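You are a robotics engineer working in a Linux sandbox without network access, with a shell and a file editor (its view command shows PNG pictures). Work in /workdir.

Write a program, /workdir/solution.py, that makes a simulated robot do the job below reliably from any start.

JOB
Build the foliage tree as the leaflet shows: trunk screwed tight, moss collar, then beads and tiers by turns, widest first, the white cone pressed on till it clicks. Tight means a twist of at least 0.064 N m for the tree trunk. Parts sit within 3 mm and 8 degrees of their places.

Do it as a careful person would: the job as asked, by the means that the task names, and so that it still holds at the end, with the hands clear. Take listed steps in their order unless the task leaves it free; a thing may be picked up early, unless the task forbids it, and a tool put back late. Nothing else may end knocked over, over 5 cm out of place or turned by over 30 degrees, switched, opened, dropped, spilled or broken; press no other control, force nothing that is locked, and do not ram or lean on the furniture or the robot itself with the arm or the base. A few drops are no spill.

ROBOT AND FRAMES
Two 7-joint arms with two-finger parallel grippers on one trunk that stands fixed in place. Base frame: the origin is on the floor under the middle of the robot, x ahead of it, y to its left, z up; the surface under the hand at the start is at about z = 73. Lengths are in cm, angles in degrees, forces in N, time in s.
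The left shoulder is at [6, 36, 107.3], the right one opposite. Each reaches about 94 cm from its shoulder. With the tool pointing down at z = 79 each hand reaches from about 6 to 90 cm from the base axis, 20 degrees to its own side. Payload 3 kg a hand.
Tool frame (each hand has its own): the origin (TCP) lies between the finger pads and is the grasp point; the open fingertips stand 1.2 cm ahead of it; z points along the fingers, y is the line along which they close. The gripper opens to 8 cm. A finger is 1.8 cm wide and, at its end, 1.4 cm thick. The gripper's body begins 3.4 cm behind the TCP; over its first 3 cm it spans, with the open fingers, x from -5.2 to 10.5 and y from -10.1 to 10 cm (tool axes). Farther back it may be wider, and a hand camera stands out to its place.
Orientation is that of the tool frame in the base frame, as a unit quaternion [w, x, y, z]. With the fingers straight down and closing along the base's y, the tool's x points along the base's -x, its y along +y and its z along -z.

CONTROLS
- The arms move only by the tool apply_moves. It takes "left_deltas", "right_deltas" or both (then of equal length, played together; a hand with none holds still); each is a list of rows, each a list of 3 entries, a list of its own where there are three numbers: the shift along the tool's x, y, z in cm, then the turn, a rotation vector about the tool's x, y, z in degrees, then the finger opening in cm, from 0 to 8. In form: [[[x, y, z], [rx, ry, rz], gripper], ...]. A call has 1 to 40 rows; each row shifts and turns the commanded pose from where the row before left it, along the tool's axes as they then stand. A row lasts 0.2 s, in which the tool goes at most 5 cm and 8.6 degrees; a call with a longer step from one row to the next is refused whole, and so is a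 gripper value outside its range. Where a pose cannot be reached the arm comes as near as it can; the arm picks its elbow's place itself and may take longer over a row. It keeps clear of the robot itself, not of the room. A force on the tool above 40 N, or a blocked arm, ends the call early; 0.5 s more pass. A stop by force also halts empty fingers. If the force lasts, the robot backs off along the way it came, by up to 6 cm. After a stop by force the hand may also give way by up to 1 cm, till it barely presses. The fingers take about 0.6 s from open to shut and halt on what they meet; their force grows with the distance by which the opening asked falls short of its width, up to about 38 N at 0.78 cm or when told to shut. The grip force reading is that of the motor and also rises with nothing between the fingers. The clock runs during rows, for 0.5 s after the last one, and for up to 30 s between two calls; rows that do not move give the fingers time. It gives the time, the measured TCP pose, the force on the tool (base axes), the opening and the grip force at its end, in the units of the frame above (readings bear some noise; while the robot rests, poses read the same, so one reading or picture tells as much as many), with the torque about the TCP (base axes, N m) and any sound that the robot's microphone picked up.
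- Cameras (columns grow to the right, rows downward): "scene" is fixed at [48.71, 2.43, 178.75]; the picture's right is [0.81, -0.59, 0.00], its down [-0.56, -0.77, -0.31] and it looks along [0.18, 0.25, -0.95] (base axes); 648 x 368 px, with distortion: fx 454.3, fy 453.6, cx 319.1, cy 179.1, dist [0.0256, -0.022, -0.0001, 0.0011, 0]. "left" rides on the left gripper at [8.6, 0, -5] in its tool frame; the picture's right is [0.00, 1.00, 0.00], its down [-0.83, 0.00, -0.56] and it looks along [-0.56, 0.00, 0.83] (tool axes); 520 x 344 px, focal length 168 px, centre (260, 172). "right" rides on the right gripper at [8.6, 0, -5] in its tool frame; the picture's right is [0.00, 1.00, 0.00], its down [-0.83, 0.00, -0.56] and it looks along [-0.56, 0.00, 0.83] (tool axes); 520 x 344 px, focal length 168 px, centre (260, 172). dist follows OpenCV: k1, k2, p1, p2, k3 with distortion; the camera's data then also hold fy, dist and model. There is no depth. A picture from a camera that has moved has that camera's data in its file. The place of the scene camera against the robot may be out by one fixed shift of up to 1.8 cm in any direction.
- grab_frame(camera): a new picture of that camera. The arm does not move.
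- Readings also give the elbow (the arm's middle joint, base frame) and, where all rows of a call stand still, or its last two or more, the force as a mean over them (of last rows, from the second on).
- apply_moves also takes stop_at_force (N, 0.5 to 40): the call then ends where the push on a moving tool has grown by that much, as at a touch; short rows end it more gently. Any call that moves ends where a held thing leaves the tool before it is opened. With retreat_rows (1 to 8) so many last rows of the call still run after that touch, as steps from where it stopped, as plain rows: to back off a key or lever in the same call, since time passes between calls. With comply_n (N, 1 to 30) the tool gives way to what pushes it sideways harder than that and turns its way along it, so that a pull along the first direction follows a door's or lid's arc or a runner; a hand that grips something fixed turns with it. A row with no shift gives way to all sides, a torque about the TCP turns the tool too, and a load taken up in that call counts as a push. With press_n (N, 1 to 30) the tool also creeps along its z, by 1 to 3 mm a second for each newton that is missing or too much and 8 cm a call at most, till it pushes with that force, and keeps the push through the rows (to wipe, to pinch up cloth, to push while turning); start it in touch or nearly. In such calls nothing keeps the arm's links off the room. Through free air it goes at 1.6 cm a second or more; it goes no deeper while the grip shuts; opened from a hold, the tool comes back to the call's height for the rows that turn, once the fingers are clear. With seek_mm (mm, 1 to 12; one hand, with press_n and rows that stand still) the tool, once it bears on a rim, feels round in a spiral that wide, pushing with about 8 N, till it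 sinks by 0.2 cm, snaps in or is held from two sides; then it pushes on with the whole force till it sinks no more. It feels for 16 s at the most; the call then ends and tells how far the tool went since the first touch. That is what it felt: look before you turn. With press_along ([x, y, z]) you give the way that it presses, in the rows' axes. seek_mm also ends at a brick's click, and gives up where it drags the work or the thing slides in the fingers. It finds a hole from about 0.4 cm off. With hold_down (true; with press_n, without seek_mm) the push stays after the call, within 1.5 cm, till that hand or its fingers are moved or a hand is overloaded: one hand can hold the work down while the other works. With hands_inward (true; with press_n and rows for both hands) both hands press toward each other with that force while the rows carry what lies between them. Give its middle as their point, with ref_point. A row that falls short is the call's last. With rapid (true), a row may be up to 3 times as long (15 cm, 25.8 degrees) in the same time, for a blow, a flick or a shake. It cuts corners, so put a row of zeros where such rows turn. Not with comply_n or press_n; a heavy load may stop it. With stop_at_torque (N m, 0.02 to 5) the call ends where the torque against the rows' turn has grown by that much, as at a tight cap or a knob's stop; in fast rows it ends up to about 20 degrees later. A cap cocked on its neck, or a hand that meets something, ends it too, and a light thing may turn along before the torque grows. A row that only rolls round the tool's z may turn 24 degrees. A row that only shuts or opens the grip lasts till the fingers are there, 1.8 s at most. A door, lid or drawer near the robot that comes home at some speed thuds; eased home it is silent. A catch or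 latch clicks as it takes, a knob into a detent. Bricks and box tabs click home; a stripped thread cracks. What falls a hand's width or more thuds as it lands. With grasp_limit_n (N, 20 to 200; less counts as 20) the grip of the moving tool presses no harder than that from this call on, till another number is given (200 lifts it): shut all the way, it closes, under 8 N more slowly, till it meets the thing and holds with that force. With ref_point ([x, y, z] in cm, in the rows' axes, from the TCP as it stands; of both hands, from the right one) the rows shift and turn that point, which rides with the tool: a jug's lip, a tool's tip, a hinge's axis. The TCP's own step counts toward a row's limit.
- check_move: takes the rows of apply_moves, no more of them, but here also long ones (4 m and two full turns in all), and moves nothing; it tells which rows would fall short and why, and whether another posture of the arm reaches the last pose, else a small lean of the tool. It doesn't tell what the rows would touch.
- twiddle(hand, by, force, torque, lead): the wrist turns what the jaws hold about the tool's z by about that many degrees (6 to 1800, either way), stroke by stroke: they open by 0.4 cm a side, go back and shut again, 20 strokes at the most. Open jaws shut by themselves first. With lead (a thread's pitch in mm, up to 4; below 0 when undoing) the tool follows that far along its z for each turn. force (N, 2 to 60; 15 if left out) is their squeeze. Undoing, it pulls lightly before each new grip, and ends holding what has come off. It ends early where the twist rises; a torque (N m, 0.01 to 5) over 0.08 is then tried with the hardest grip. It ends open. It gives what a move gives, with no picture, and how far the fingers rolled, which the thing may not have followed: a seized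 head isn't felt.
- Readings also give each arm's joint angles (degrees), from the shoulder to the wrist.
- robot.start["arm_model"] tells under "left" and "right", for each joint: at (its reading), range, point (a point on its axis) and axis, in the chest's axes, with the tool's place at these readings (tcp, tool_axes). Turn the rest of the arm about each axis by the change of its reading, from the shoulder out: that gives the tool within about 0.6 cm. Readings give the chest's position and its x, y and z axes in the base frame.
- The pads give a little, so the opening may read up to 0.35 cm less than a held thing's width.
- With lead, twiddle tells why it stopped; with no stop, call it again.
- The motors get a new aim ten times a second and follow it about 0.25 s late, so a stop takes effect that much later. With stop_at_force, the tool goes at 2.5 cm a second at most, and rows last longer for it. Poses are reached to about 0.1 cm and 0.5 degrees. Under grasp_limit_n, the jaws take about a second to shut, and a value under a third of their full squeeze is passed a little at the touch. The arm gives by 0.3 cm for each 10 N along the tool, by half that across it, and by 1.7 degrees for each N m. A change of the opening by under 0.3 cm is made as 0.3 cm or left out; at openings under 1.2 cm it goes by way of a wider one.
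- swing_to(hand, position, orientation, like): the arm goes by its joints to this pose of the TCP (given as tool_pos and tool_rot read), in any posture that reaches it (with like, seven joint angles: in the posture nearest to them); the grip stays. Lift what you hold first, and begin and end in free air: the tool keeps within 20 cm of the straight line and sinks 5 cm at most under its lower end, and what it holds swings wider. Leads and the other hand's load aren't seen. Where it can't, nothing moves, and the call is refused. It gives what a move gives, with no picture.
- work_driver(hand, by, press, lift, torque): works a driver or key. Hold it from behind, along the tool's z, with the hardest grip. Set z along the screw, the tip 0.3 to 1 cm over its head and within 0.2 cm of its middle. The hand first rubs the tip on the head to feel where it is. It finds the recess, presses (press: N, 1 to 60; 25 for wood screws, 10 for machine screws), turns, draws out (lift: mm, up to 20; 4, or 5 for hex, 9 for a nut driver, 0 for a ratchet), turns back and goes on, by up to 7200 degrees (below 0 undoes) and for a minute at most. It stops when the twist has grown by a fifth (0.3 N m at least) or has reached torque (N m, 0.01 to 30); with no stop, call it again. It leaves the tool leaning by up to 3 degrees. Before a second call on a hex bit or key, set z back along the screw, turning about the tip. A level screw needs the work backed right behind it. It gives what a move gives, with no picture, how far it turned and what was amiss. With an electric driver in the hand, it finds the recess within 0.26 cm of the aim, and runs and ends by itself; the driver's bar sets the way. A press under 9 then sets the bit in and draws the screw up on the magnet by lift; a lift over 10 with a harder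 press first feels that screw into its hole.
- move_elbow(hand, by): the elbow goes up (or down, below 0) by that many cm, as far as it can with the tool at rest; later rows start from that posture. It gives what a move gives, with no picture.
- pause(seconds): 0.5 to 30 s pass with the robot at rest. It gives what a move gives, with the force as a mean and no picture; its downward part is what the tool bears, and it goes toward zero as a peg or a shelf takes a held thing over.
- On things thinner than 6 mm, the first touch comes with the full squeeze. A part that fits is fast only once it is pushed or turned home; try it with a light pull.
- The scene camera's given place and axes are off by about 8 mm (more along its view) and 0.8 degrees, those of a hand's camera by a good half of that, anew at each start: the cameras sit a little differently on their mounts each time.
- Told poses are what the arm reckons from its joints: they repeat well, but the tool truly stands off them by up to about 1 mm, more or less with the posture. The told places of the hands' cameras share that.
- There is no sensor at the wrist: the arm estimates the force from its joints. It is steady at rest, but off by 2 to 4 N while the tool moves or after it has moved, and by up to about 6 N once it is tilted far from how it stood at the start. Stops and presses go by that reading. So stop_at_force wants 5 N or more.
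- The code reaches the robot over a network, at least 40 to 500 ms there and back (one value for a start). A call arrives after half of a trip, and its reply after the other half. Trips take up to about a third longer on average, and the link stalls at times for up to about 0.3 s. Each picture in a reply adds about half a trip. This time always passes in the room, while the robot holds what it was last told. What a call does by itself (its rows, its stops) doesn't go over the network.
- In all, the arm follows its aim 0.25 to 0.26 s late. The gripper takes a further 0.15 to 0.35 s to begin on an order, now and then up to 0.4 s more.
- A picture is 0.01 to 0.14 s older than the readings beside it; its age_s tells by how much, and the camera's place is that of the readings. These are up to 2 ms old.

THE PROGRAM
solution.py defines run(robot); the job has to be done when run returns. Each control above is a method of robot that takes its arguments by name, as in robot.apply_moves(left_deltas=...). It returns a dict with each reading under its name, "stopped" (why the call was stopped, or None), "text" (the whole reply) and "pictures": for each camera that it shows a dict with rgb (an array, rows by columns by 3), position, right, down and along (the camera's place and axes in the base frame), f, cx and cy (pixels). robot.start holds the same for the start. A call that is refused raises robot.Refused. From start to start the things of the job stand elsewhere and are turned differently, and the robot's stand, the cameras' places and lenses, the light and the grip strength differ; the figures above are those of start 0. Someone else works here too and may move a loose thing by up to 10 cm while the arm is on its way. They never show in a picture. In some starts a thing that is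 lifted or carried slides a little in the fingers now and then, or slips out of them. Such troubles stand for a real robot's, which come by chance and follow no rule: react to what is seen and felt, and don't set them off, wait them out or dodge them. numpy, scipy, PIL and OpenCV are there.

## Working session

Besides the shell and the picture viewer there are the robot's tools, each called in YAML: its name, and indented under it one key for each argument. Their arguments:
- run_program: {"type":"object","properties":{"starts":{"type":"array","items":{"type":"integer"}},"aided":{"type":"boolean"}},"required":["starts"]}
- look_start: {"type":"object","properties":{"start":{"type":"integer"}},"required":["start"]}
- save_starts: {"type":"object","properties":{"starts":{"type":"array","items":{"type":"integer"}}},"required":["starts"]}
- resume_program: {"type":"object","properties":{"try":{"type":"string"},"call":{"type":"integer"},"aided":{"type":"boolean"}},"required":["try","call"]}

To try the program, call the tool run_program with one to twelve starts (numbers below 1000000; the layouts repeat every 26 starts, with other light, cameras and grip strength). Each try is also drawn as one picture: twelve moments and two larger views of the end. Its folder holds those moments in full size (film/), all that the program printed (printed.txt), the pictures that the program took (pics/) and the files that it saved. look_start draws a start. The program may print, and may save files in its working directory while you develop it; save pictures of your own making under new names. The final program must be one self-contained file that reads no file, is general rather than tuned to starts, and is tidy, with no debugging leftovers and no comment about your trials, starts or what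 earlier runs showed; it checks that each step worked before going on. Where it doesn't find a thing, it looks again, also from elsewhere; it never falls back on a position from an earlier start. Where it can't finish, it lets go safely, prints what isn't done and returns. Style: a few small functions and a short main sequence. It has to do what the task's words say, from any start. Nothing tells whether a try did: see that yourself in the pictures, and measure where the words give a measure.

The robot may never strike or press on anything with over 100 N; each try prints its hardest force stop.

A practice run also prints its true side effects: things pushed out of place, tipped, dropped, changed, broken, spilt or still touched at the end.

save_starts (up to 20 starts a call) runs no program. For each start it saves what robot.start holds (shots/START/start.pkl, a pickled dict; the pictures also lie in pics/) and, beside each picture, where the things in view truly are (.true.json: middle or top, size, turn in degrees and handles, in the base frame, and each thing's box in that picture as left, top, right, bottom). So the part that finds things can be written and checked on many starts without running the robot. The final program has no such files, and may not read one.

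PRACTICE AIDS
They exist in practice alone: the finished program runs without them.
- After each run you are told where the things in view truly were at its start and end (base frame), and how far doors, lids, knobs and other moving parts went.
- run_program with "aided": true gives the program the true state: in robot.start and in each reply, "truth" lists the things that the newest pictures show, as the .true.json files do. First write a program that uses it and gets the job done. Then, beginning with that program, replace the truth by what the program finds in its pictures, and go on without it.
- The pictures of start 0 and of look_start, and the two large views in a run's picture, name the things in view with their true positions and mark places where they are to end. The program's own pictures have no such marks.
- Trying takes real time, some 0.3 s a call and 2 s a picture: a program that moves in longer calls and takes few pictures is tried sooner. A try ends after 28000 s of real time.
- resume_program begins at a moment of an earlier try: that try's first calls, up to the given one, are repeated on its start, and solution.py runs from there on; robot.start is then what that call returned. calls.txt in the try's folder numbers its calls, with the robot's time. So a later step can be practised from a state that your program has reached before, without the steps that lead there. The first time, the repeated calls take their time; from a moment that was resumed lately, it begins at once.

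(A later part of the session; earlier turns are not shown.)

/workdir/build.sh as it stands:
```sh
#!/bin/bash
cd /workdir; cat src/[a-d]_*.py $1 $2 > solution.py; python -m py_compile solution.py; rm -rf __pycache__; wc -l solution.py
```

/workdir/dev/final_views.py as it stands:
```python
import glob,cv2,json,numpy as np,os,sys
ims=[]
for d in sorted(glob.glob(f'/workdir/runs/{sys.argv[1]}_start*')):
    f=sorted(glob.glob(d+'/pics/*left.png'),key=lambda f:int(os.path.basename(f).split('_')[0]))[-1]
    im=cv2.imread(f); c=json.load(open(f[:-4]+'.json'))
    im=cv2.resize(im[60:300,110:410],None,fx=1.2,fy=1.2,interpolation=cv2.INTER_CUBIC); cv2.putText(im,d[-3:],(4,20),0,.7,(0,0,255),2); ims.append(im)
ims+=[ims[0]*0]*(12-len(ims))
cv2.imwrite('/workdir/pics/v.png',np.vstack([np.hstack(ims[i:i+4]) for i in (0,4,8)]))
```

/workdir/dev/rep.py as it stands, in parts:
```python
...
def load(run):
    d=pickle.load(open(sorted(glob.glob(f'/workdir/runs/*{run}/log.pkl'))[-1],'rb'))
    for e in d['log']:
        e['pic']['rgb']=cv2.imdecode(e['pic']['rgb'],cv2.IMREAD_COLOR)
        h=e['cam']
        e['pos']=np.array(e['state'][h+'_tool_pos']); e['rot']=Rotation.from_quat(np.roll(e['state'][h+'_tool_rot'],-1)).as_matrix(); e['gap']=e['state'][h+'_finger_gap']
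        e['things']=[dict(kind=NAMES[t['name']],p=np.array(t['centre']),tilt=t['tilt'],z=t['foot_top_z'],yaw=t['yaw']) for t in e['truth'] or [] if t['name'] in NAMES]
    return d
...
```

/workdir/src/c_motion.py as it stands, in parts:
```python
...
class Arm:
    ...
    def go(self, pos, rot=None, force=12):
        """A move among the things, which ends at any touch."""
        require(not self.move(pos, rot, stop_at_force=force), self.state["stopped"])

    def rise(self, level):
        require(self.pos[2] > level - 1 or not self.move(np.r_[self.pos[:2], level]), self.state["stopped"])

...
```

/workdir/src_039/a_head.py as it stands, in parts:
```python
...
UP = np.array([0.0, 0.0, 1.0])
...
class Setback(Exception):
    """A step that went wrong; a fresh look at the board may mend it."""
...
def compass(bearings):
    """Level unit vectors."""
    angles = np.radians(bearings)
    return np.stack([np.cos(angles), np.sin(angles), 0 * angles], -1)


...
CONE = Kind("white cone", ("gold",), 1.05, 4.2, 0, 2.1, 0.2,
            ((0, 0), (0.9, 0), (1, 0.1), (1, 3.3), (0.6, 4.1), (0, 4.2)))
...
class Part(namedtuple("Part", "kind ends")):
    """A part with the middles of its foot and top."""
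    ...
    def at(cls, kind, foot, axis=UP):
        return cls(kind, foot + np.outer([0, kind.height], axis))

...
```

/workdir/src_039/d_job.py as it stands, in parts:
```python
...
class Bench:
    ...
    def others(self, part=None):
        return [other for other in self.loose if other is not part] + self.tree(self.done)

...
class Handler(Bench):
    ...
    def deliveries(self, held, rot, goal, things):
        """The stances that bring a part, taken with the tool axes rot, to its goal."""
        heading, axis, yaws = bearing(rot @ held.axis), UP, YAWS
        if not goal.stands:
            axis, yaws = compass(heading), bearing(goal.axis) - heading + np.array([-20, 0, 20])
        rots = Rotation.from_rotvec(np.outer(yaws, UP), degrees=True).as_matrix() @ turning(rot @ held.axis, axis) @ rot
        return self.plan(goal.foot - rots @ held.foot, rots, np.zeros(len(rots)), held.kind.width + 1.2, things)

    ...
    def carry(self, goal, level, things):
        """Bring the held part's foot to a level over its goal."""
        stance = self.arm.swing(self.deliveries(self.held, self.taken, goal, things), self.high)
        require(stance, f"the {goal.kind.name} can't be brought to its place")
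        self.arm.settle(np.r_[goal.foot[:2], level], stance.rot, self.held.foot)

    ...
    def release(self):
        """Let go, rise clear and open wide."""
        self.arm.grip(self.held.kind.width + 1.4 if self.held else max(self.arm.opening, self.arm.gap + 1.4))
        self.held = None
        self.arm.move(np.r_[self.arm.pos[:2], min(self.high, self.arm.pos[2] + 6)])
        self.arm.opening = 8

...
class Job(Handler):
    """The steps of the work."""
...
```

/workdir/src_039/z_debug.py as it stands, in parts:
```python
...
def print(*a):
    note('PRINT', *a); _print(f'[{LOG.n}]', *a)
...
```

```bash
cd /workdir/dev && cat mkres.py res314.py; sed -n 70,120p ../src/z_debug.py; cat mkdrops.py; head -30 off.py
```

```text
"""mkres.py RUN DONE out: state for resuming a try (development only)."""
from off import *
r=Run(sys.argv[1]); j=r.prepare()
st={k:v for k,v in r.start.items() if k not in ('text','truth')}
st['pictures']={c:{k:(np.asarray(v).tolist()) for k,v in p.items() if k in ('position','right','down','along')} for c,p in st['pictures'].items()}
open(sys.argv[3],'w').write(f'''
_START = {st!r}
def _restore(job, robot, done={sys.argv[2]}):
    job.arm.state = job.idle.state = robot.start
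    job.arm.mount, job.wood, job.middle, job.half, job.ahead, job.wall = map(np.array, {[x.tolist() for x in (j.arm.mount,j.wood,j.middle,j.half,j.ahead,j.wall)]!r})
    job.base, job.holder, job.done, job.calibrated, job.home = np.array([67.6, 27.5]), [(67.7, 16.0, 3, 77.1)], done, True, job.arm.shoulder
_plain_init = Job.__init__
def _resumed_init(self, robot):
    class Early:
        start = _START
    _plain_init(self, Early)
    self.robot = self.arm.robot = self.idle.robot = robot
    _restore(self, robot)
Job.__init__ = _resumed_init
''')

_START = {'stopped': None, 'clock': 0.0, 'left_tool_pos': [45.02, 39.84, 110.53], 'left_tool_rot': [0.0, 0.0, 1.0, 0.0], 'left_force': [0.0, 0.0, 0.0], 'left_moment': [0.0, 0.0, 0.0], 'left_finger_gap': 8.0, 'left_grasp_force': 0.0, 'left_joint angles': [-6.5, -29.0, 0.8, 142.4, 0.4, 66.6, -6.0], 'left_elbow': [-2.12, 35.0, 138.9], 'right_tool_pos': [64.12, -10.47, 108.49], 'right_tool_rot': [0.0, 0.0, 1.0, 0.0], 'right_force': [0.0, 0.0, 0.0], 'right_moment': [0.0, 0.0, 0.0], 'right_finger_gap': 8.0, 'right_grasp_force': 0.0, 'right_joint angles': [19.3, 14.6, 4.9, 97.2, -1.3, 68.2, 24.6], 'right_elbow': [20.8, -30.11, 135.79], 'chest position': [0.01, -0.0, 107.29], 'chest axes': [[1.0, 0.0, 0.0], [0.0, 1.0, 0.0], [0.0, 0.0, 1.0]], 'pictures': {'scene': {'position': [47.41, 30.56, 180.99], 'right': [-0.0798, -0.9968, 0.0], 'down': [-0.9713, 0.0777, -0.2247], 'along': [0.224, -0.0179, -0.9744]}, 'right': {'position': [55.4, -10.42, 113.59], 'right': [-0.0004, 1.0, -0.001], 'down': [0.827, 0.0008, 0.5622], 'along': [0.5622, -0.0006, -0.827]}, 'left': {'position': [36.5, 39.71, 115.6], 'right': [-0.0007, 1.0, -0.0011], 'down': [0.8273, 0.0012, 0.5619], 'along': [0.5619, -0.0006, -0.8273]}}, 'arm_model': {'left': {'at': [-6.53, -29.03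, 0.8, 142.45, 0.42, 66.58, -5.98], 'range': [[-164.0, 164.0], [-99.0, 99.0], [-164.0, 164.0], [6.0, 174.0], [-164.0, 164.0], [-33.0, 179.0], [-209.0, 119.0]], 'point': [[6.0, 36.0, 0.0], [6.0, 36.0, 0.0], [-9.24, 34.26, 27.63], [-2.06, 34.96, 31.63], [36.25, 38.92, 23.94], [36.25, 38.92, 23.94], [45.01, 39.84, 13.24]], 'axis': [[0.0, 0.0, -1.0], [-0.1137, 0.9935, 0.0], [0.4822, 0.0552, -0.8743], [-0.1016, 0.9948, 0.0068], [-0.9126, -0.0959, 0.3974], [-0.1045, 0.9945, 0.0], [-0.0001, -0.0001, 1.0]], 'slides': [False, False, False, False, False, False, False], 'tcp': [45.01, 39.85, 3.24], 'tool_axes': [[-1.0, -0.0003, -0.0001], [-0.0003, 1.0, 0.0001], [0.0001, 0.0001, -1.0]]}, 'right': {'at': [19.3, 14.65, 4.92, 97.21, -1.34, 68.19, 24.57], 'range': [[-164.0, 164.0], [-99.0, 99.0], [-164.0, 164.0], [6.0, 174.0], [-164.0, 164.0], [-33.0, 179.0], [-209.0, 119.0]], 'point': [[6.0, -36.0, 0.0], [6.0, -36.0, 0.0], [13.54, -33.36, 30.57], [20.81, -30.06, 28.5], [56.11, -14.14, 21.89], [56.11, -14.14, 21.89], [64.11, -10.48, 11.2]], 'axis': [[0.0, 0.0, 1.0], [-0.3305, 0.9438, 0.0], [0.2386, 0.0836, 0.9675], [-0.4077, 0.9129, 0.0217], [0.8445, 0.386, -0.3713], [-0.4157, 0.9095, 0.0], [0.0002, 0.0001, -1.0]], 'slides': [False, False, False, False, False, False, False], 'tcp': [64.11, -10.48, 1.2], 'tool_axes': [[-1.0, 0.0001, -0.0002], [0.0001, 1.0, 0.0001], [0.0002, 0.0001, -1.0]]}}}
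def _restore(job, robot, done=8):
    job.arm.state = job.idle.state = robot.start
    job.arm.mount, job.wood, job.middle, job.half, job.ahead, job.wall = map(np.array, [[9.083976375256128, -0.7418813882123856, -4.988229226989667, -0.4608466060303115, -0.4730705460514473, 1.5257347897591567], [-0.4527984857559204, -0.2962492108345032, 2.608506441116333], [75.7332763671875, 25.851016998291016, 0.0], [16.161603927612305, 40.91492462158203], [0.9999818205833435, 0.0060241627506911755, 0.0], [-0.8899838328361511, -0.005361504852771759, 0.45, 50.8088153360557]])
    job.base, job.holder, job.done, job.calibrated, job.home = np.array([67.6, 27.5]), [(67.7, 16.0, 3, 77.1)], done, True, job.arm.shoulder
_plain_init = Job.__init__
def _resumed_init(self, robot):
    class Early:
        start = _START
    _plain_init(self, Early)
    self.robot = self.arm.robot = self.idle.robot = robot
    _restore(self, robot)
Job.__init__ = _resumed_init
Job.__init__ = _new_init
_wrap('spot', lambda j, a, r: _SPOTS.append(f'{a[0].name[:9]}({r[0][0]:.1f},{r[0][1]:.1f}):{r[1]:.2f}'))
_SPOTS = []
_wrap('survey', lambda j, a, r: (note(f'SURVEY done={j.done} pic{len(LOG.log) - 1}', *_SPOTS), _SPOTS.clear()))
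_wrap('find_board', lambda j, a, r: note('BOARD', j.middle, j.half, j.ahead, j.wood))
_swing = Arm.swing
def _new_swing(self, stances, high):
    r = _swing(self, stances, high)
    if 'look' not in _where(): note('SWING', _where(), r and f'room {r.room:.1f} z {r.rot[:, 2]} y {r.rot[:, 1]} q {r.posture.round()}')
    return r
Arm.swing = _new_swing
_stray = Job.find_stray
def _new_stray(self, kind):
    n, m = len(_SPOTS), len(self.loose); _stray(self, kind); top = max(_SPOTS[n:], key=lambda s: float(s.split(':')[1]), default='holder'); del _SPOTS[n:]
    _SPOTS.append(f'[stray {top} {self.loose[m:] and self.loose[-1].foot}]')
Job.find_stray = _new_stray
_wrap('examine', lambda j, a, r: note('EXAMINED', r.kind.name, r.foot, r.axis, _true(r.kind, r)))
_wrap('inspect', lambda j, a, r: note('INSPECTED done', j.done, 'base', j.base))
_wrap('touch_off', lambda j, a, r: note('TOUCHED', j.held.kind.name, 'slid %.2f' % ((j.source.in_tool(*_TOOK[-1]).foot - j.held.foot) @ j.arm.rot[2]), j.load.foot))
_TOOK = []
_wrap('seize', lambda j, a, r: _TOOK.append((j.arm.pos, j.arm.rot)))
_wrap('glide', lambda j, a, r: note('GLIDE', a[0].kind.name, r, j.arm.pos, j.arm.joints))
_wrap('change_hands', lambda j, a, r: note('HANDS', j.arm.side))
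_wrap('lower', lambda j, a, r: note('LOWERED', a[0].kind.name, j.load.foot, 'goal', a[0].foot))
_print = print
def print(*a):
    note('PRINT', *a); _print(f'[{LOG.n}]', *a)
_run = run
def run(robot):
    global LOG
    LOG = Logged(robot); t = _time.process_time()
    try: _run(LOG)
    except Exception as e: note(_tb.format_exc()); _print("CRASH", repr(e))
    finally: note('CPU', _time.process_time() - t); LOG.save()
import pickle,sys,numpy as np
plans=eval(open('/workdir/dev/plans.txt').read())
P={}
for s,p in plans.items():
    st=pickle.load(open(f'/workdir/shots/{s}/start.pkl','rb'))
    P[tuple(float(x) for x in np.round(st['pictures']['scene']['position'],2))]=p
assert len(P)==len(plans)
open('/workdir/dev/drops_gen.py','w').write(open('/workdir/src/y_drops.py').read().replace('__PLANS__',repr(P)))
"""Offline replay of an unaided run's pictures."""
from rep import *
import json
num=lambda f:int(os.path.basename(f).split('_')[0])
class Run:
    def __init__(s,name):
        s.d=glob.glob(f'/workdir/runs/*{name}')[-1]; st=name.split('start')[1]
        s.start=pickle.load(open(f'/workdir/shots/{st}/start.pkl','rb'))
        s.job=j=S.Job(types.SimpleNamespace(start=s.start)); s.told={a.side:a.mount.copy() for a in (j.arm,j.idle)}
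        calls=[l.split() for l in open(s.d+'/calls.txt')]
        s.files=sorted(glob.glob(s.d+'/pics/*_left.png')+glob.glob(s.d+'/pics/*_right.png'),key=num)
        s.cams={num(f):json.load(open(f[:-4]+'.json')) for f in s.files if 'left' in f or 0}
        ks=sorted(s.cams); s.still=[b for a,b in zip(ks,ks[1:]) if s.cams[a]['position']==s.cams[b]['position'] and b-a<3]
        s.ks=ks
    def view(s,n,mount=None,side='left'):
        f=f'{s.d}/pics/{n:03d}_{side}'; c=json.load(open(f+'.json')); c['rgb']=cv2.imread(f+'.png')[...,::-1].copy(); t=s.told[side]
        rot=Rotation.from_matrix(np.transpose([c[a] for a in ('right','down','along')])).as_matrix()@Rotation.from_rotvec(t[3:]).as_matrix().T
        v=S.View(c,np.array(c['position'])-rot@t[:3],rot,s.job.arm.mount if mount is None else mount); v.rgb=c['rgb']; v.n=n; return v
    def prepare(s):
        j=s.job; high=[k for k in s.ks if k and s.cams[k]['position'][2]>110 and s.cams[k]['along'][2]<-.98]
        first=next(k for k in s.ks if k and k not in high); i=s.ks.index(first)
        it=iter([k for k in high if k<first]); j.look_down=lambda aim: s.view(next(it)); j.change_hands=lambda: None; j.find_board(); j.survey(False)
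        collar=next(p for p in j.loose if p.kind is S.COLLAR); collar=S.fit(j.views,collar,[*(1.5*S.LEVEL),3*S.UP])[0]
        j.arm.mount,w=S.solve_mount([s.view(k) for k in s.ks[i:i+8]],S.Part.at(S.COLLAR,np.r_[collar.foot[:2],74.1]),j.arm.mount); j.calibrated=True
        s.surveys=[s.ks[n:n+3] for n in range(i,len(s.ks)-2) if all(k in high for k in s.ks[n:n+3]) and s.cams[s.ks[n+1]]['position'][1]>s.cams[s.ks[n]]['position'][1]+10>s.cams[s.ks[n+2]]['position'][1]+20]
        s.survey(s.surveys[0],0); return j
    def survey(s,ks,done):
        j=s.job; it=iter(ks); j.look_down=lambda aim: s.view(next(it)); j.done=done; j.survey(done>0); return j.loose
```

save_starts:
  starts: [358]

```text
shots/358: start.pkl, pics/000_scene.true.json, pics/000_right.true.json, pics/000_left.true.json
```

```bash
cd /workdir/dev && python mkres.py 039_start358 12 res358.py && cat >> res358.py <<'E'

_N = [0]
_press = Job.press_cone
_rng = np.random.default_rng(5)
def _test_press(self):
    _N[0] += 1; arm = self.arm
    print('TEST lowered', self.load.foot, 'pitch %.0f' % np.degrees(np.arcsin(-arm.rot[2, 2])), 'camera up %.1f' % arm.rot[2, 0], 'from', self.source.foot, self.source.axis)
    if _N[0] >= 9:
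        return _press(self)
    arm.rise(self.high)
    for _ in range(30):
        place = np.array([_rng.uniform(72, 82), _rng.choice([_rng.uniform(-4, 8), _rng.uniform(44, 60)]), self.floor + 9])
        goal = Part.at(CONE, place)
        if self.deliveries(self.held, self.taken, goal, self.others()): break
    self.carry(goal, place[2], self.others())
    arm.go(arm.pos + UP, Rotation.from_rotvec(12 * compass(_rng.uniform(0, 360)), degrees=True).as_matrix() @ arm.rot)
    self.release(); self.setbacks, self.rounds, self.fumbled = -1, 0, False
    raise Setback('test drop')
Job.press_cone = _test_press
E
cd .. && ./build.sh dev/res358.py src/z_debug.py
```

```text
1208 solution.py
```

resume_program:
  try: "039_start358"
  call: 913

```text
start 358: the program ran to its end; ended at 3170 s after 712 calls; force stops 0; side effects: none; picture: runs/044_start358/film.png
truly, at the start (base frame, cm): moss collar middle [67.2, 40.0, 74.6], turned -90.0 degrees; spacer bead middle [79.7, 33.3, 74.7], turned -90.0 degrees; widest tier middle [82.7, 58.0, 75.2], turned -90.0 degrees; spacer bead middle [79.6, 27.5, 74.7], turned -90.0 degrees; wide tier middle [83.7, -3.5, 74.9], turned -90.0 degrees; spacer bead middle [79.7, 21.7, 74.7], turned -90.0 degrees; middle tier middle [81.7, 11.3, 75.2], turned -90.0 degrees; spacer bead middle [70.2, 9.0, 74.7], turned -90.0 degrees; narrow tier middle [79.7, 42.7, 74.9], turned -90.0 degrees; spacer bead middle [72.3, 3.0, 74.7], turned -90.0 degrees; narrowest tier middle [69.2, 50.0, 75.2], turned -90.0 degrees; tree trunk middle [67.7, 16.0, 81.7], turned -90.0 degrees; white cone topper middle [85.4, 30.5, 76.2], turned -90.0 degrees; concrete tree base middle [67.7, 27.5, 76.8], turned -90.0 degrees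; tree board middle [76.2, 27.5, 75.0], turned -90.0 degrees
truly, at the end (base frame, cm): moss collar middle [67.7, 27.6, 78.6], turned -140.0 degrees; widest tier middle [67.6, 27.5, 80.5], turned -113.0 degrees; wide tier middle [67.6, 27.5, 83.4], turned -18.0 degrees; middle tier middle [67.6, 27.5, 85.7], turned -77.0 degrees; narrow tier middle [67.6, 27.5, 88.6], turned -147.0 degrees; narrowest tier middle [67.7, 27.6, 90.9], turned -113.0 degrees; white cone topper middle [67.7, 27.5, 94.4], turned -137.0 degrees; concrete tree base middle [67.7, 27.5, 76.8], turned -90.0 degrees
[67] TEST lowered [67.68 27.44 92.45] pitch 30 camera up -0.9 from [68.98 -6.76 75.15] [0.42 0.91 0.  ]
[74] Setback: test drop
[130] TEST lowered [67.73 27.79 92.5 ] pitch 30 camera up -0.9 from [78.6  53.75 75.15] [-0.22  0.98  0.  ]
[137] Setback: test drop
[187] TEST lowered [67.64 27.7  92.46] pitch 30 camera up -0.9 from [76.02  2.   75.15] [-0.05  1.    0.  ]
[194] Setback: test drop
[247] TEST lowered [67.71 27.56 92.44] pitch 30 camera up -0.9 from [83.08  5.26 75.15] [-0.26  0.97  0.  ]
[269] Setback: test drop
[359] TEST lowered [67.66 27.65 92.46] pitch 20 camera up -0.9 from [68.85  5.8  75.15] [-0.9   0.44  0.  ]
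[366] Setback: test drop
[457] TEST lowered [67.62 27.44 92.43] pitch 20 camera up 0.9 from [71.86 47.35 75.15] [-0.98  0.18  0.  ]
[464] Setback: test drop
[524] TEST lowered [67.81 27.52 92.43] pitch 20 camera up -0.9 from [70.95  4.22 75.15] [-0.98  0.2   0.  ]
[533] Setback: test drop
[570] Setback: stopped in row 5 (left hand): the held thing left the tool; the commanded pose is now the measured one
[636] TEST lowered [67.66 27.53 92.47] pitch 30 camera up -0.9 from [79.95 45.97 75.15] [-0.19  0.98  0.  ]
[645] Setback: test drop
[699] TEST lowered [67.7  27.58 92.41] pitch 10 camera up -1.0 from [75.36 46.63 75.15] [-0.99 -0.17  0.  ]
[712] The tree is built.
```

```bash
cd /workdir && ./build.sh && cp solution.py solution_045.py && rm -rf src_045 && cp -r src src_045 && awk 'length>120' solution.py | wc -l && diff solution_039.py solution.py
```

```text
1072 solution.py
0
307c307
<                  (9.6, 0, -6.6, 2.2), (6, 0, -8.2, 1.5)]
---
>                  (9.6, 0, -6.6, 2.2), (6, 0, -8.2, 1.5), (-3.8, 0, -5, 2.1)]
337c337,340
<     return places, rots, 0.025 * np.abs(lean - (0 if kind is TRUNK else 15)) - 0.05 * along + 12 * np.abs(rots[:, 2, 1])
---
>     cost = 0.025 * np.abs(lean - (0 if kind is TRUNK else 15)) - 0.05 * along + 12 * np.abs(rots[:, 2, 1])
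>     if kind in (BEAD, CONE):  # a wrist toward a lying part's top will stand clear of the tree
>         cost += 3 * rots[:, :2, 2] @ part.axis[:2]
>     return places, rots, cost
```

run_program:
  starts: [360,361,362,363,364,365,366,367,368,369]
  aided: false

```text
start 360: the program ran to its end; ended at 1972 s after 922 calls; force stops 0; side effects: none; picture: runs/045_start360/film.png
truly, at the start (base frame, cm): moss collar middle [67.2, 40.0, 74.6], turned -90.0 degrees; spacer bead middle [79.7, 33.3, 74.7], turned -90.0 degrees; widest tier middle [82.7, 58.0, 75.2], turned -90.0 degrees; spacer bead middle [79.6, 27.5, 74.7], turned -90.0 degrees; wide tier middle [83.7, -3.5, 74.9], turned -90.0 degrees; spacer bead middle [79.7, 21.7, 74.7], turned -90.0 degrees; middle tier middle [81.7, 11.3, 75.2], turned -90.0 degrees; spacer bead middle [70.2, 9.0, 74.7], turned -90.0 degrees; narrow tier middle [79.7, 42.7, 74.9], turned -90.0 degrees; spacer bead middle [72.3, 3.0, 74.7], turned -90.0 degrees; narrowest tier middle [69.2, 50.0, 75.2], turned -90.0 degrees; tree trunk middle [67.7, 16.0, 81.7], turned -90.0 degrees; white cone topper middle [85.4, 30.5, 76.2], turned -90.0 degrees; concrete tree base middle [67.7, 27.5, 76.8], turned -90.0 degrees; tree board middle [76.2, 27.5, 75.0], turned -90.0 degrees
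truly, at the end (base frame, cm): moss collar middle [67.7, 27.4, 78.6], turned -167.0 degrees; widest tier middle [67.7, 27.4, 80.5], turned -109.0 degrees; wide tier middle [67.7, 27.4, 83.4], turned -18.0 degrees; middle tier middle [67.6, 27.4, 85.7], turned -78.0 degrees; narrow tier middle [67.6, 27.4, 88.6], turned 158.0 degrees; narrowest tier middle [67.7, 27.4, 90.9], turned -114.0 degrees; white cone topper middle [67.6, 27.4, 94.4], turned -77.0 degrees; concrete tree base middle [67.6, 27.4, 76.8], turned -94.0 degrees
Setback: stopped in row 8 (left hand): the held thing left the tool; the commanded pose is now the measured one
The tree is built.

start 361: the program ran to its end; ended at 1733 s after 874 calls; force stops 0; side effects: none; picture: runs/045_start361/film.png
truly, at the start (base frame, cm): moss collar middle [67.2, 40.0, 74.6], turned -90.0 degrees; spacer bead middle [79.7, 33.3, 74.7], turned -90.0 degrees; widest tier middle [82.7, 58.0, 75.2], turned -90.0 degrees; spacer bead middle [79.6, 27.5, 74.7], turned -90.0 degrees; wide tier middle [83.7, -3.5, 74.9], turned -90.0 degrees; spacer bead middle [79.7, 21.7, 74.7], turned -90.0 degrees; middle tier middle [81.7, 11.3, 75.2], turned -90.0 degrees; spacer bead middle [70.2, 9.0, 74.7], turned -90.0 degrees; narrow tier middle [79.7, 42.7, 74.9], turned -90.0 degrees; spacer bead middle [72.3, 3.0, 74.7], turned -90.0 degrees; narrowest tier middle [69.2, 50.0, 75.2], turned -90.0 degrees; tree trunk middle [67.7, 16.0, 81.7], turned -90.0 degrees; white cone topper middle [85.4, 30.5, 76.2], turned -90.0 degrees; concrete tree base middle [67.7, 27.5, 76.8], turned -90.0 degrees; tree board middle [76.2, 27.5, 75.0], turned -90.0 degrees
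truly, at the end (base frame, cm): moss collar middle [67.7, 27.5, 78.6], turned 151.0 degrees; widest tier middle [67.7, 27.5, 80.5], turned -114.0 degrees; wide tier middle [67.7, 27.5, 83.4], turned -18.0 degrees; middle tier middle [67.7, 27.5, 85.7], turned -78.0 degrees; narrow tier middle [67.6, 27.5, 88.6], turned 158.0 degrees; narrowest tier middle [67.6, 27.5, 90.9], turned -113.0 degrees; white cone topper middle [67.7, 27.5, 94.4], turned -89.0 degrees; concrete tree base middle [67.7, 27.5, 76.8], turned -95.0 degrees
The tree is built.

start 362: the program ran to its end; ended at 1954 s after 915 calls; force stops 0; side effects: none; picture: runs/045_start362/film.png
truly, at the start (base frame, cm): moss collar middle [67.2, 40.0, 74.6], turned -90.0 degrees; spacer bead middle [79.7, 33.3, 74.7], turned -90.0 degrees; widest tier middle [82.7, 58.0, 75.2], turned -90.0 degrees; spacer bead middle [79.6, 27.5, 74.7], turned -90.0 degrees; wide tier middle [83.7, -3.5, 74.9], turned -90.0 degrees; spacer bead middle [79.7, 21.7, 74.7], turned -90.0 degrees; middle tier middle [81.7, 11.3, 75.2], turned -90.0 degrees; spacer bead middle [70.2, 9.0, 74.7], turned -90.0 degrees; narrow tier middle [79.7, 42.7, 74.9], turned -90.0 degrees; spacer bead middle [72.3, 3.0, 74.7], turned -90.0 degrees; narrowest tier middle [69.2, 50.0, 75.2], turned -90.0 degrees; tree trunk middle [67.7, 16.0, 81.7], turned -90.0 degrees; white cone topper middle [85.4, 30.5, 76.2], turned -90.0 degrees; concrete tree base middle [67.7, 27.5, 76.8], turned -90.0 degrees
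truly, at the end (base frame, cm): moss collar middle [67.7, 27.5, 78.6], turned 150.0 degrees; widest tier middle [67.7, 27.4, 80.5], turned -114.0 degrees; wide tier middle [67.6, 27.4, 83.4], turned -18.0 degrees; middle tier middle [67.7, 27.4, 85.7], turned -103.0 degrees; narrow tier middle [67.7, 27.4, 88.6], turned 151.0 degrees; narrowest tier middle [67.7, 27.4, 90.9], turned -113.0 degrees; white cone topper middle [67.7, 27.4, 94.4], turned -76.0 degrees; concrete tree base middle [67.7, 27.4, 76.8], turned -94.0 degrees
Setback: stopped in row 7 (left hand): the held thing left the tool; the commanded pose is now the measured one
The tree is built.

start 363: the program ran to its end; ended at 1857 s after 908 calls; force stops 0; side effects: none; picture: runs/045_start363/film.png
truly, at the start (base frame, cm): moss collar middle [67.2, 40.0, 74.6], turned -90.0 degrees; spacer bead middle [79.7, 33.3, 74.7], turned -90.0 degrees; widest tier middle [82.7, 58.0, 75.2], turned -90.0 degrees; spacer bead middle [79.6, 27.5, 74.7], turned -90.0 degrees; wide tier middle [83.7, -3.5, 74.9], turned -90.0 degrees; spacer bead middle [79.7, 21.7, 74.7], turned -90.0 degrees; middle tier middle [81.7, 11.3, 75.2], turned -90.0 degrees; spacer bead middle [70.2, 9.0, 74.7], turned -90.0 degrees; narrow tier middle [79.7, 42.7, 74.9], turned -90.0 degrees; spacer bead middle [72.3, 3.0, 74.7], turned -90.0 degrees; narrowest tier middle [69.2, 50.0, 75.2], turned -90.0 degrees; tree trunk middle [67.7, 16.0, 81.7], turned -90.0 degrees; white cone topper middle [85.4, 30.5, 76.2], turned -90.0 degrees; concrete tree base middle [67.7, 27.5, 76.8], turned -90.0 degrees
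truly, at the end (base frame, cm): moss collar middle [67.8, 27.4, 78.6], turned 157.0 degrees; widest tier middle [67.8, 27.4, 80.5], turned -114.0 degrees; wide tier middle [67.8, 27.4, 83.4], turned -18.0 degrees; middle tier middle [67.8, 27.4, 85.7], turned -76.0 degrees; narrow tier middle [67.9, 27.4, 88.6], turned 158.0 degrees; narrowest tier middle [67.8, 27.4, 90.9], turned -114.0 degrees; white cone topper middle [67.8, 27.4, 94.4], turned -104.0 degrees; concrete tree base middle [67.8, 27.4, 76.8], turned -95.0 degrees
The tree is built.

start 364: the program ran to its end; ended at 3170 s after 1385 calls; force stops 0; side effects: none; picture: runs/045_start364/film.png
truly, at the start (base frame, cm): moss collar middle [67.2, 40.0, 74.6], turned -90.0 degrees; spacer bead middle [79.7, 33.3, 74.7], turned -90.0 degrees; widest tier middle [82.7, 58.0, 75.2], turned -90.0 degrees; spacer bead middle [79.6, 27.5, 74.7], turned -90.0 degrees; wide tier middle [83.7, -3.5, 74.9], turned -90.0 degrees; spacer bead middle [79.7, 21.7, 74.7], turned -90.0 degrees; middle tier middle [81.7, 11.3, 75.2], turned -90.0 degrees; spacer bead middle [70.2, 9.0, 74.7], turned -90.0 degrees; narrow tier middle [79.7, 42.7, 74.9], turned -90.0 degrees; spacer bead middle [72.3, 3.0, 74.7], turned -90.0 degrees; narrowest tier middle [69.2, 50.0, 75.2], turned -90.0 degrees; tree trunk middle [67.7, 16.0, 81.7], turned -90.0 degrees; white cone topper middle [85.4, 30.5, 76.2], turned -90.0 degrees; concrete tree base middle [67.7, 27.5, 76.8], turned -90.0 degrees; tree board middle [76.2, 27.5, 75.0], turned -90.0 degrees
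truly, at the end (base frame, cm): moss collar middle [67.7, 27.4, 78.6], turned 151.0 degrees; spacer bead middle [68.6, -3.6, 74.7], turned -87.0 degrees; widest tier middle [77.6, 35.1, 75.3], turned 22.0 degrees; spacer bead middle [68.8, 59.4, 74.7], turned -89.0 degrees; wide tier middle [83.7, -3.5, 74.9], turned -90.0 degrees; spacer bead middle [65.5, 4.2, 74.7], turned -71.0 degrees; middle tier middle [81.7, 11.3, 75.2], turned -90.0 degrees; spacer bead middle [67.8, 27.4, 79.7], turned -89.0 degrees; narrow tier middle [79.7, 42.7, 74.9], turned -90.0 degrees; spacer bead middle [72.3, 3.0, 74.7], turned -90.0 degrees; narrowest tier middle [69.2, 50.0, 75.2], turned -90.0 degrees; tree trunk middle [67.8, 27.5, 85.7], turned -89.0 degrees; white cone topper middle [65.5, 63.8, 76.2], turned -91.0 degrees; concrete tree base middle [67.8, 27.5, 76.8], turned -94.0 degrees
Setback: stopped (left hand): the held thing left the tool; the commanded pose is now the measured one
Setback: the fingers missed the widest tier
Setback: the fingers missed the widest tier
Setback: the fingers missed the widest tier
Setback: the fingers missed the widest tier
Setback: the fingers missed the widest tier
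Setback: the fingers missed the widest tier
Setback: the fingers missed the widest tier
Setback: the fingers missed the widest tier
Setback: the fingers missed the widest tier
Setback: the widest tier has gone from its place
Setback: the widest tier has gone from its place
Setback: the fingers missed the widest tier
Setback: the widest tier has gone from its place
Setback: the fingers missed the widest tier
Setback: the widest tier has gone from its place
Setback: the widest tier has gone from its place
Setback: the fingers missed the widest tier
Setback: the widest tier has gone from its place
Setback: the fingers missed the widest tier
Setback: the widest tier has gone from its place
Setback: the widest tier has gone from its place
Setback: the widest tier has gone from its place
Setback: the fingers missed the widest tier
Setback: the widest tier has gone from its place
Setback: the widest tier has gone from its place
Setback: the fingers missed the widest tier
Setback: the fingers missed the widest tier
Setback: the widest tier has gone from its place
Setback: the fingers missed the widest tier
Setback: the fingers missed the widest tier
Not done (the fingers missed the widest tier): widest tier, bead, wide tier, bead, middle tier, bead, narrow tier, bead, narrowest tier, white cone.

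start 365: the program ran to its end; ended at 1966 s after 934 calls; force stops 0; side effects: none; picture: runs/045_start365/film.png
truly, at the start (base frame, cm): moss collar middle [67.2, 40.0, 74.6], turned -90.0 degrees; spacer bead middle [79.7, 33.3, 74.7], turned -90.0 degrees; widest tier middle [82.7, 58.0, 75.2], turned -90.0 degrees; spacer bead middle [79.6, 27.5, 74.7], turned -90.0 degrees; wide tier middle [83.7, -3.5, 74.9], turned -90.0 degrees; spacer bead middle [79.7, 21.7, 74.7], turned -90.0 degrees; middle tier middle [81.7, 11.3, 75.2], turned -90.0 degrees; spacer bead middle [70.2, 9.0, 74.7], turned -90.0 degrees; narrow tier middle [79.7, 42.7, 74.9], turned -90.0 degrees; spacer bead middle [72.3, 3.0, 74.7], turned -90.0 degrees; narrowest tier middle [69.2, 50.0, 75.2], turned -90.0 degrees; tree trunk middle [67.7, 16.0, 81.7], turned -90.0 degrees; white cone topper middle [85.4, 30.5, 76.2], turned -90.0 degrees; concrete tree base middle [67.7, 27.5, 76.8], turned -90.0 degrees
truly, at the end (base frame, cm): moss collar middle [67.7, 27.5, 78.6], turned 157.0 degrees; widest tier middle [67.8, 27.5, 80.5], turned -114.0 degrees; wide tier middle [67.7, 27.6, 83.4], turned -18.0 degrees; middle tier middle [67.7, 27.5, 85.7], turned -67.0 degrees; narrow tier middle [67.7, 27.5, 88.6], turned 157.0 degrees; narrowest tier middle [67.7, 27.5, 90.9], turned -114.0 degrees; white cone topper middle [67.7, 27.5, 94.4], turned -88.0 degrees; concrete tree base middle [67.7, 27.5, 76.8], turned -94.0 degrees
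Setback: the bead has gone from its place
Setback: stopped in row 4 (left hand): the held thing left the tool; the commanded pose is now the measured one
The tree is built.

start 366: the program ran to its end; ended at 2055 s after 898 calls; force stops 0; side effects: none; picture: runs/045_start366/film.png
truly, at the start (base frame, cm): moss collar middle [67.2, 40.0, 74.6], turned -90.0 degrees; spacer bead middle [79.7, 33.3, 74.7], turned -90.0 degrees; widest tier middle [82.7, 58.0, 75.2], turned -90.0 degrees; spacer bead middle [79.6, 27.5, 74.7], turned -90.0 degrees; wide tier middle [83.7, -3.5, 74.9], turned -90.0 degrees; spacer bead middle [79.7, 21.7, 74.7], turned -90.0 degrees; middle tier middle [81.7, 11.3, 75.2], turned -90.0 degrees; spacer bead middle [70.2, 9.0, 74.7], turned -90.0 degrees; narrow tier middle [79.7, 42.7, 74.9], turned -90.0 degrees; spacer bead middle [72.3, 3.0, 74.7], turned -90.0 degrees; narrowest tier middle [69.2, 50.0, 75.2], turned -90.0 degrees; tree trunk middle [67.7, 16.0, 81.7], turned -90.0 degrees; white cone topper middle [85.4, 30.5, 76.2], turned -90.0 degrees; concrete tree base middle [67.7, 27.5, 76.8], turned -90.0 degrees; tree board middle [76.2, 27.5, 75.0], turned -90.0 degrees
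truly, at the end (base frame, cm): moss collar middle [67.5, 27.4, 78.6], turned -156.0 degrees; widest tier middle [67.4, 27.4, 80.5], turned -114.0 degrees; wide tier middle [67.4, 27.4, 83.4], turned -18.0 degrees; middle tier middle [67.4, 27.3, 85.7], turned -78.0 degrees; narrow tier middle [67.3, 27.3, 88.6], turned 158.0 degrees; narrowest tier middle [67.4, 27.4, 90.9], turned -103.0 degrees; white cone topper middle [67.4, 27.3, 94.4], turned -49.0 degrees; concrete tree base middle [67.4, 27.3, 76.8], turned -99.0 degrees
Setback: stopped in row 4 (left hand): the held thing left the tool; the commanded pose is now the measured one
The tree is built.

start 367: the program ran to its end; ended at 2083 s after 1038 calls; force stops 0; side effects: none; picture: runs/045_start367/film.png
truly, at the start (base frame, cm): moss collar middle [67.2, 40.0, 74.6], turned -90.0 degrees; spacer bead middle [79.7, 33.3, 74.7], turned -90.0 degrees; widest tier middle [82.7, 58.0, 75.2], turned -90.0 degrees; spacer bead middle [79.6, 27.5, 74.7], turned -90.0 degrees; wide tier middle [83.7, -3.5, 74.9], turned -90.0 degrees; spacer bead middle [79.7, 21.7, 74.7], turned -90.0 degrees; middle tier middle [81.7, 11.3, 75.2], turned -90.0 degrees; spacer bead middle [70.2, 9.0, 74.7], turned -90.0 degrees; narrow tier middle [79.7, 42.7, 74.9], turned -90.0 degrees; spacer bead middle [72.3, 3.0, 74.7], turned -90.0 degrees; narrowest tier middle [69.2, 50.0, 75.2], turned -90.0 degrees; tree trunk middle [67.7, 16.0, 81.7], turned -90.0 degrees; white cone topper middle [85.4, 30.5, 76.2], turned -90.0 degrees; concrete tree base middle [67.7, 27.5, 76.8], turned -90.0 degrees; tree board middle [76.2, 27.5, 75.0], turned -90.0 degrees
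truly, at the end (base frame, cm): moss collar middle [67.7, 27.5, 78.6], turned -155.0 degrees; widest tier middle [67.7, 27.5, 80.5], turned -114.0 degrees; wide tier middle [67.7, 27.5, 83.4], turned -18.0 degrees; middle tier middle [67.7, 27.5, 85.7], turned -66.0 degrees; narrow tier middle [67.7, 27.5, 88.6], turned 158.0 degrees; narrowest tier middle [67.6, 27.5, 90.9], turned -101.0 degrees; white cone topper middle [67.7, 27.5, 94.4], turned -44.0 degrees; concrete tree base middle [67.7, 27.5, 76.8], turned -94.0 degrees
Setback: stopped in row 4 (left hand): the held thing left the tool; the commanded pose is now the measured one
Setback: stopped in row 7 (left hand): the held thing left the tool; the commanded pose is now the measured one
Setback: stopped in row 1 (left hand): the held thing left the tool; the commanded pose is now the measured one
The tree is built.

start 368: the program ran to its end; ended at 1897 s after 864 calls; force stops 0; side effects: none; picture: runs/045_start368/film.png
truly, at the start (base frame, cm): moss collar middle [67.2, 40.0, 74.6], turned -90.0 degrees; spacer bead middle [79.7, 33.3, 74.7], turned -90.0 degrees; widest tier middle [82.7, 58.0, 75.2], turned -90.0 degrees; spacer bead middle [79.6, 27.5, 74.7], turned -90.0 degrees; wide tier middle [83.7, -3.5, 74.9], turned -90.0 degrees; spacer bead middle [79.7, 21.7, 74.7], turned -90.0 degrees; middle tier middle [81.7, 11.3, 75.2], turned -90.0 degrees; spacer bead middle [70.2, 9.0, 74.7], turned -90.0 degrees; narrow tier middle [79.7, 42.7, 74.9], turned -90.0 degrees; spacer bead middle [72.3, 3.0, 74.7], turned -90.0 degrees; narrowest tier middle [69.2, 50.0, 75.2], turned -90.0 degrees; tree trunk middle [67.7, 16.0, 81.7], turned -90.0 degrees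; white cone topper middle [85.4, 30.5, 76.2], turned -90.0 degrees; concrete tree base middle [67.7, 27.5, 76.8], turned -90.0 degrees
truly, at the end (base frame, cm): moss collar middle [67.7, 27.5, 78.6], turned 150.0 degrees; widest tier middle [67.7, 27.5, 80.5], turned -99.0 degrees; wide tier middle [67.7, 27.5, 83.4], turned -18.0 degrees; middle tier middle [67.7, 27.5, 85.7], turned -78.0 degrees; narrow tier middle [67.7, 27.5, 88.6], turned 161.0 degrees; narrowest tier middle [67.6, 27.5, 90.9], turned -114.0 degrees; white cone topper middle [67.7, 27.5, 94.4], turned -77.0 degrees; concrete tree base middle [67.7, 27.5, 76.8], turned -90.0 degrees
The tree is built.

start 369: the program ran to its end; ended at 1810 s after 863 calls; force stops 0; side effects: none; picture: runs/045_start369/film.png
truly, at the start (base frame, cm): moss collar middle [67.2, 40.0, 74.6], turned -90.0 degrees; spacer bead middle [79.7, 33.3, 74.7], turned -90.0 degrees; widest tier middle [82.7, 58.0, 75.2], turned -90.0 degrees; spacer bead middle [79.6, 27.5, 74.7], turned -90.0 degrees; wide tier middle [83.7, -3.5, 74.9], turned -90.0 degrees; spacer bead middle [79.7, 21.7, 74.7], turned -90.0 degrees; middle tier middle [81.7, 11.3, 75.2], turned -90.0 degrees; spacer bead middle [70.2, 9.0, 74.7], turned -90.0 degrees; narrow tier middle [79.7, 42.7, 74.9], turned -90.0 degrees; spacer bead middle [72.3, 3.0, 74.7], turned -90.0 degrees; narrowest tier middle [69.2, 50.0, 75.2], turned -90.0 degrees; tree trunk middle [67.7, 16.0, 81.7], turned -90.0 degrees; white cone topper middle [85.4, 30.5, 76.2], turned -90.0 degrees; concrete tree base middle [67.7, 27.5, 76.8], turned -90.0 degrees
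truly, at the end (base frame, cm): moss collar middle [67.7, 27.4, 78.6], turned 150.0 degrees; widest tier middle [67.7, 27.4, 80.5], turned -114.0 degrees; wide tier middle [67.6, 27.4, 83.4], turned -18.0 degrees; middle tier middle [67.7, 27.4, 85.7], turned -77.0 degrees; narrow tier middle [67.7, 27.4, 88.6], turned 162.0 degrees; narrowest tier middle [67.7, 27.4, 90.9], turned -110.0 degrees; white cone topper middle [67.7, 27.4, 94.4], turned -75.0 degrees; concrete tree base middle [67.7, 27.4, 76.8], turned -92.0 degrees
The tree is built.
```

```bash
cd /workdir && cmp solution.py solution_045.py && python dev/final_views.py 045; cp pics/v.png pics/end045.png; H=11 python dev/near.py 045_start364 77.6 35.1 75.3 380 640 8; for s in 360 362 365 366 367; do grep -c "left the tool" runs/045_start$s/printed.txt; done | tr '\n' ' '
```

```text
16
1 1 1 1 3 
```

View /workdir/pics/v.png

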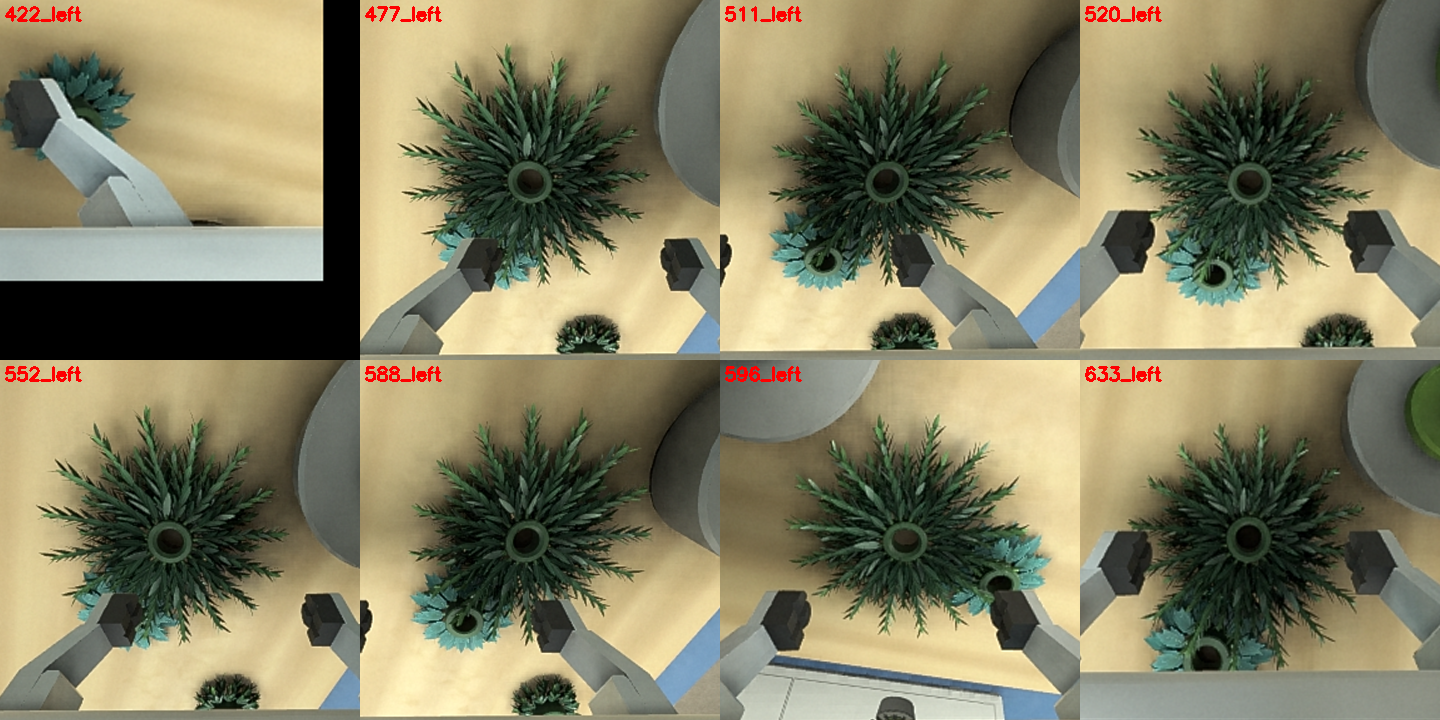

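View /workdir/pics/end045.png

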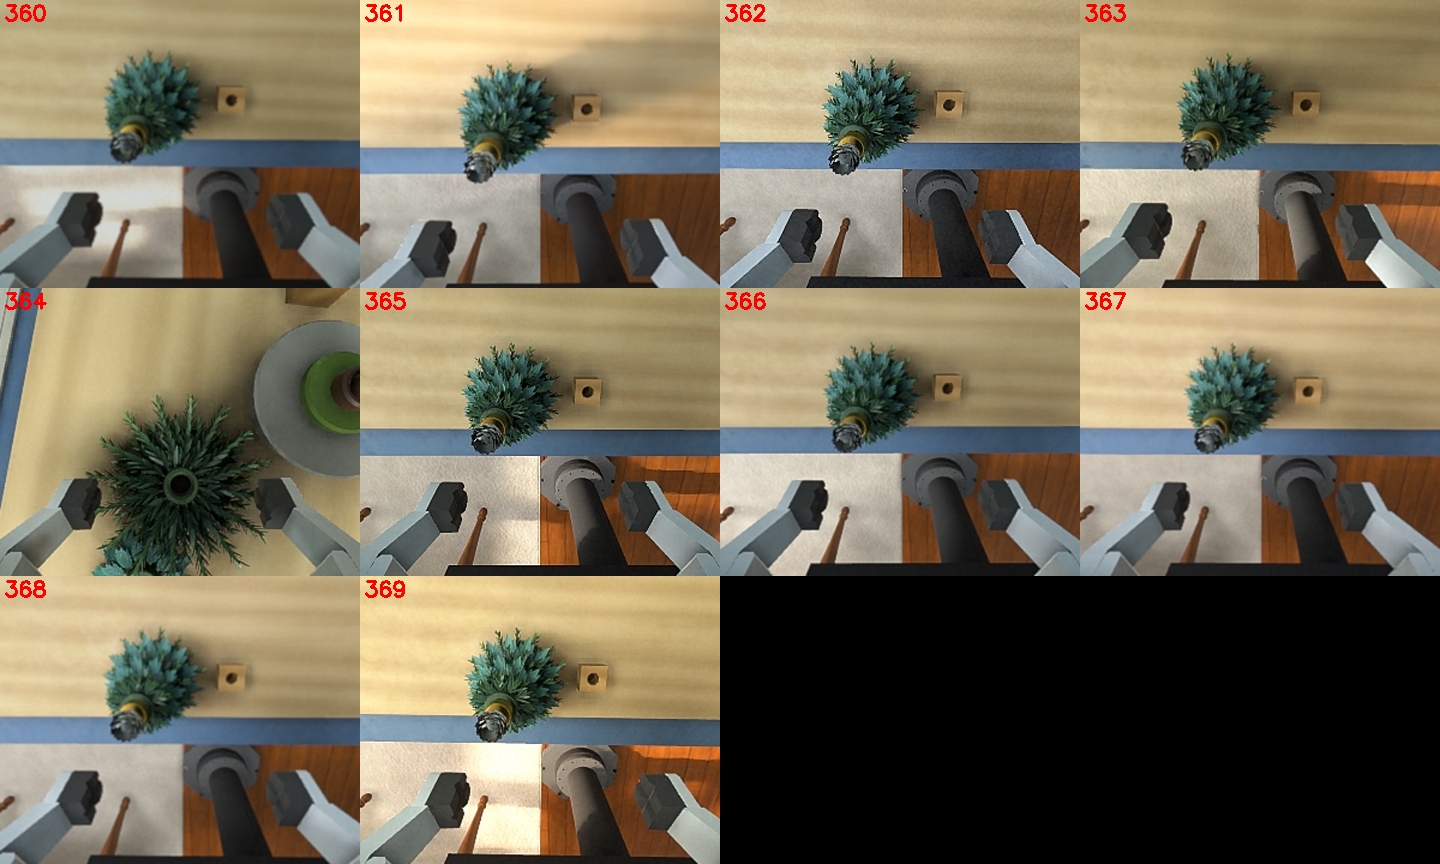

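```bash
cd /workdir && H=9 python dev/near.py 045_start364 82.7 58 75.3 415 445 4 && cp pics/v.png /tmp/up.png && H=9 python dev/near.py 045_start364 77.6 35.1 75.3 470 600 4 && python - <<'E'
import cv2,numpy as np
cv2.imwrite('/workdir/pics/v.png',np.vstack([cv2.imread('/tmp/up.png')[:360],cv2.imread('/workdir/pics/v.png')[:360]]))
E
cmp solution.py solution_045.py && echo same; grep -nE "open\(|truth|pickle|TEST|debug|start [0-9]|trial|imwrite|print\(" solution.py; head -22 solution.py; python -m pyflakes solution.py 2>&1 | head -3
```

```text
3
12
same
1067:            print("Setback:", complaint)
1072:    print(f"Not done ({complaint}): {left}." if left else "The tree is built.")
"""Builds the foliage tree with the nearer arm, guided by that hand's camera. Lengths are in cm, angles in degrees.

Each round checks the last step at the tree, looks over the board afresh and does the next thing, so a part that has
slipped out or been moved is simply found again. Parts that the growing tree would shield are first set aside.
"""
from collections import namedtuple
from contextlib import suppress
from copy import copy
from itertools import islice, product

import cv2
import numpy as np
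from scipy.optimize import least_squares
from scipy.spatial.transform import Rotation, Slerp
from scipy.stats import qmc

UP = np.array([0.0, 0.0, 1.0])
LEVEL = np.eye(3)[:2]


class Setback(Exception):
    """A step that went wrong; a fresh look at the board may mend it."""
python3.13: No module named pyflakes
```

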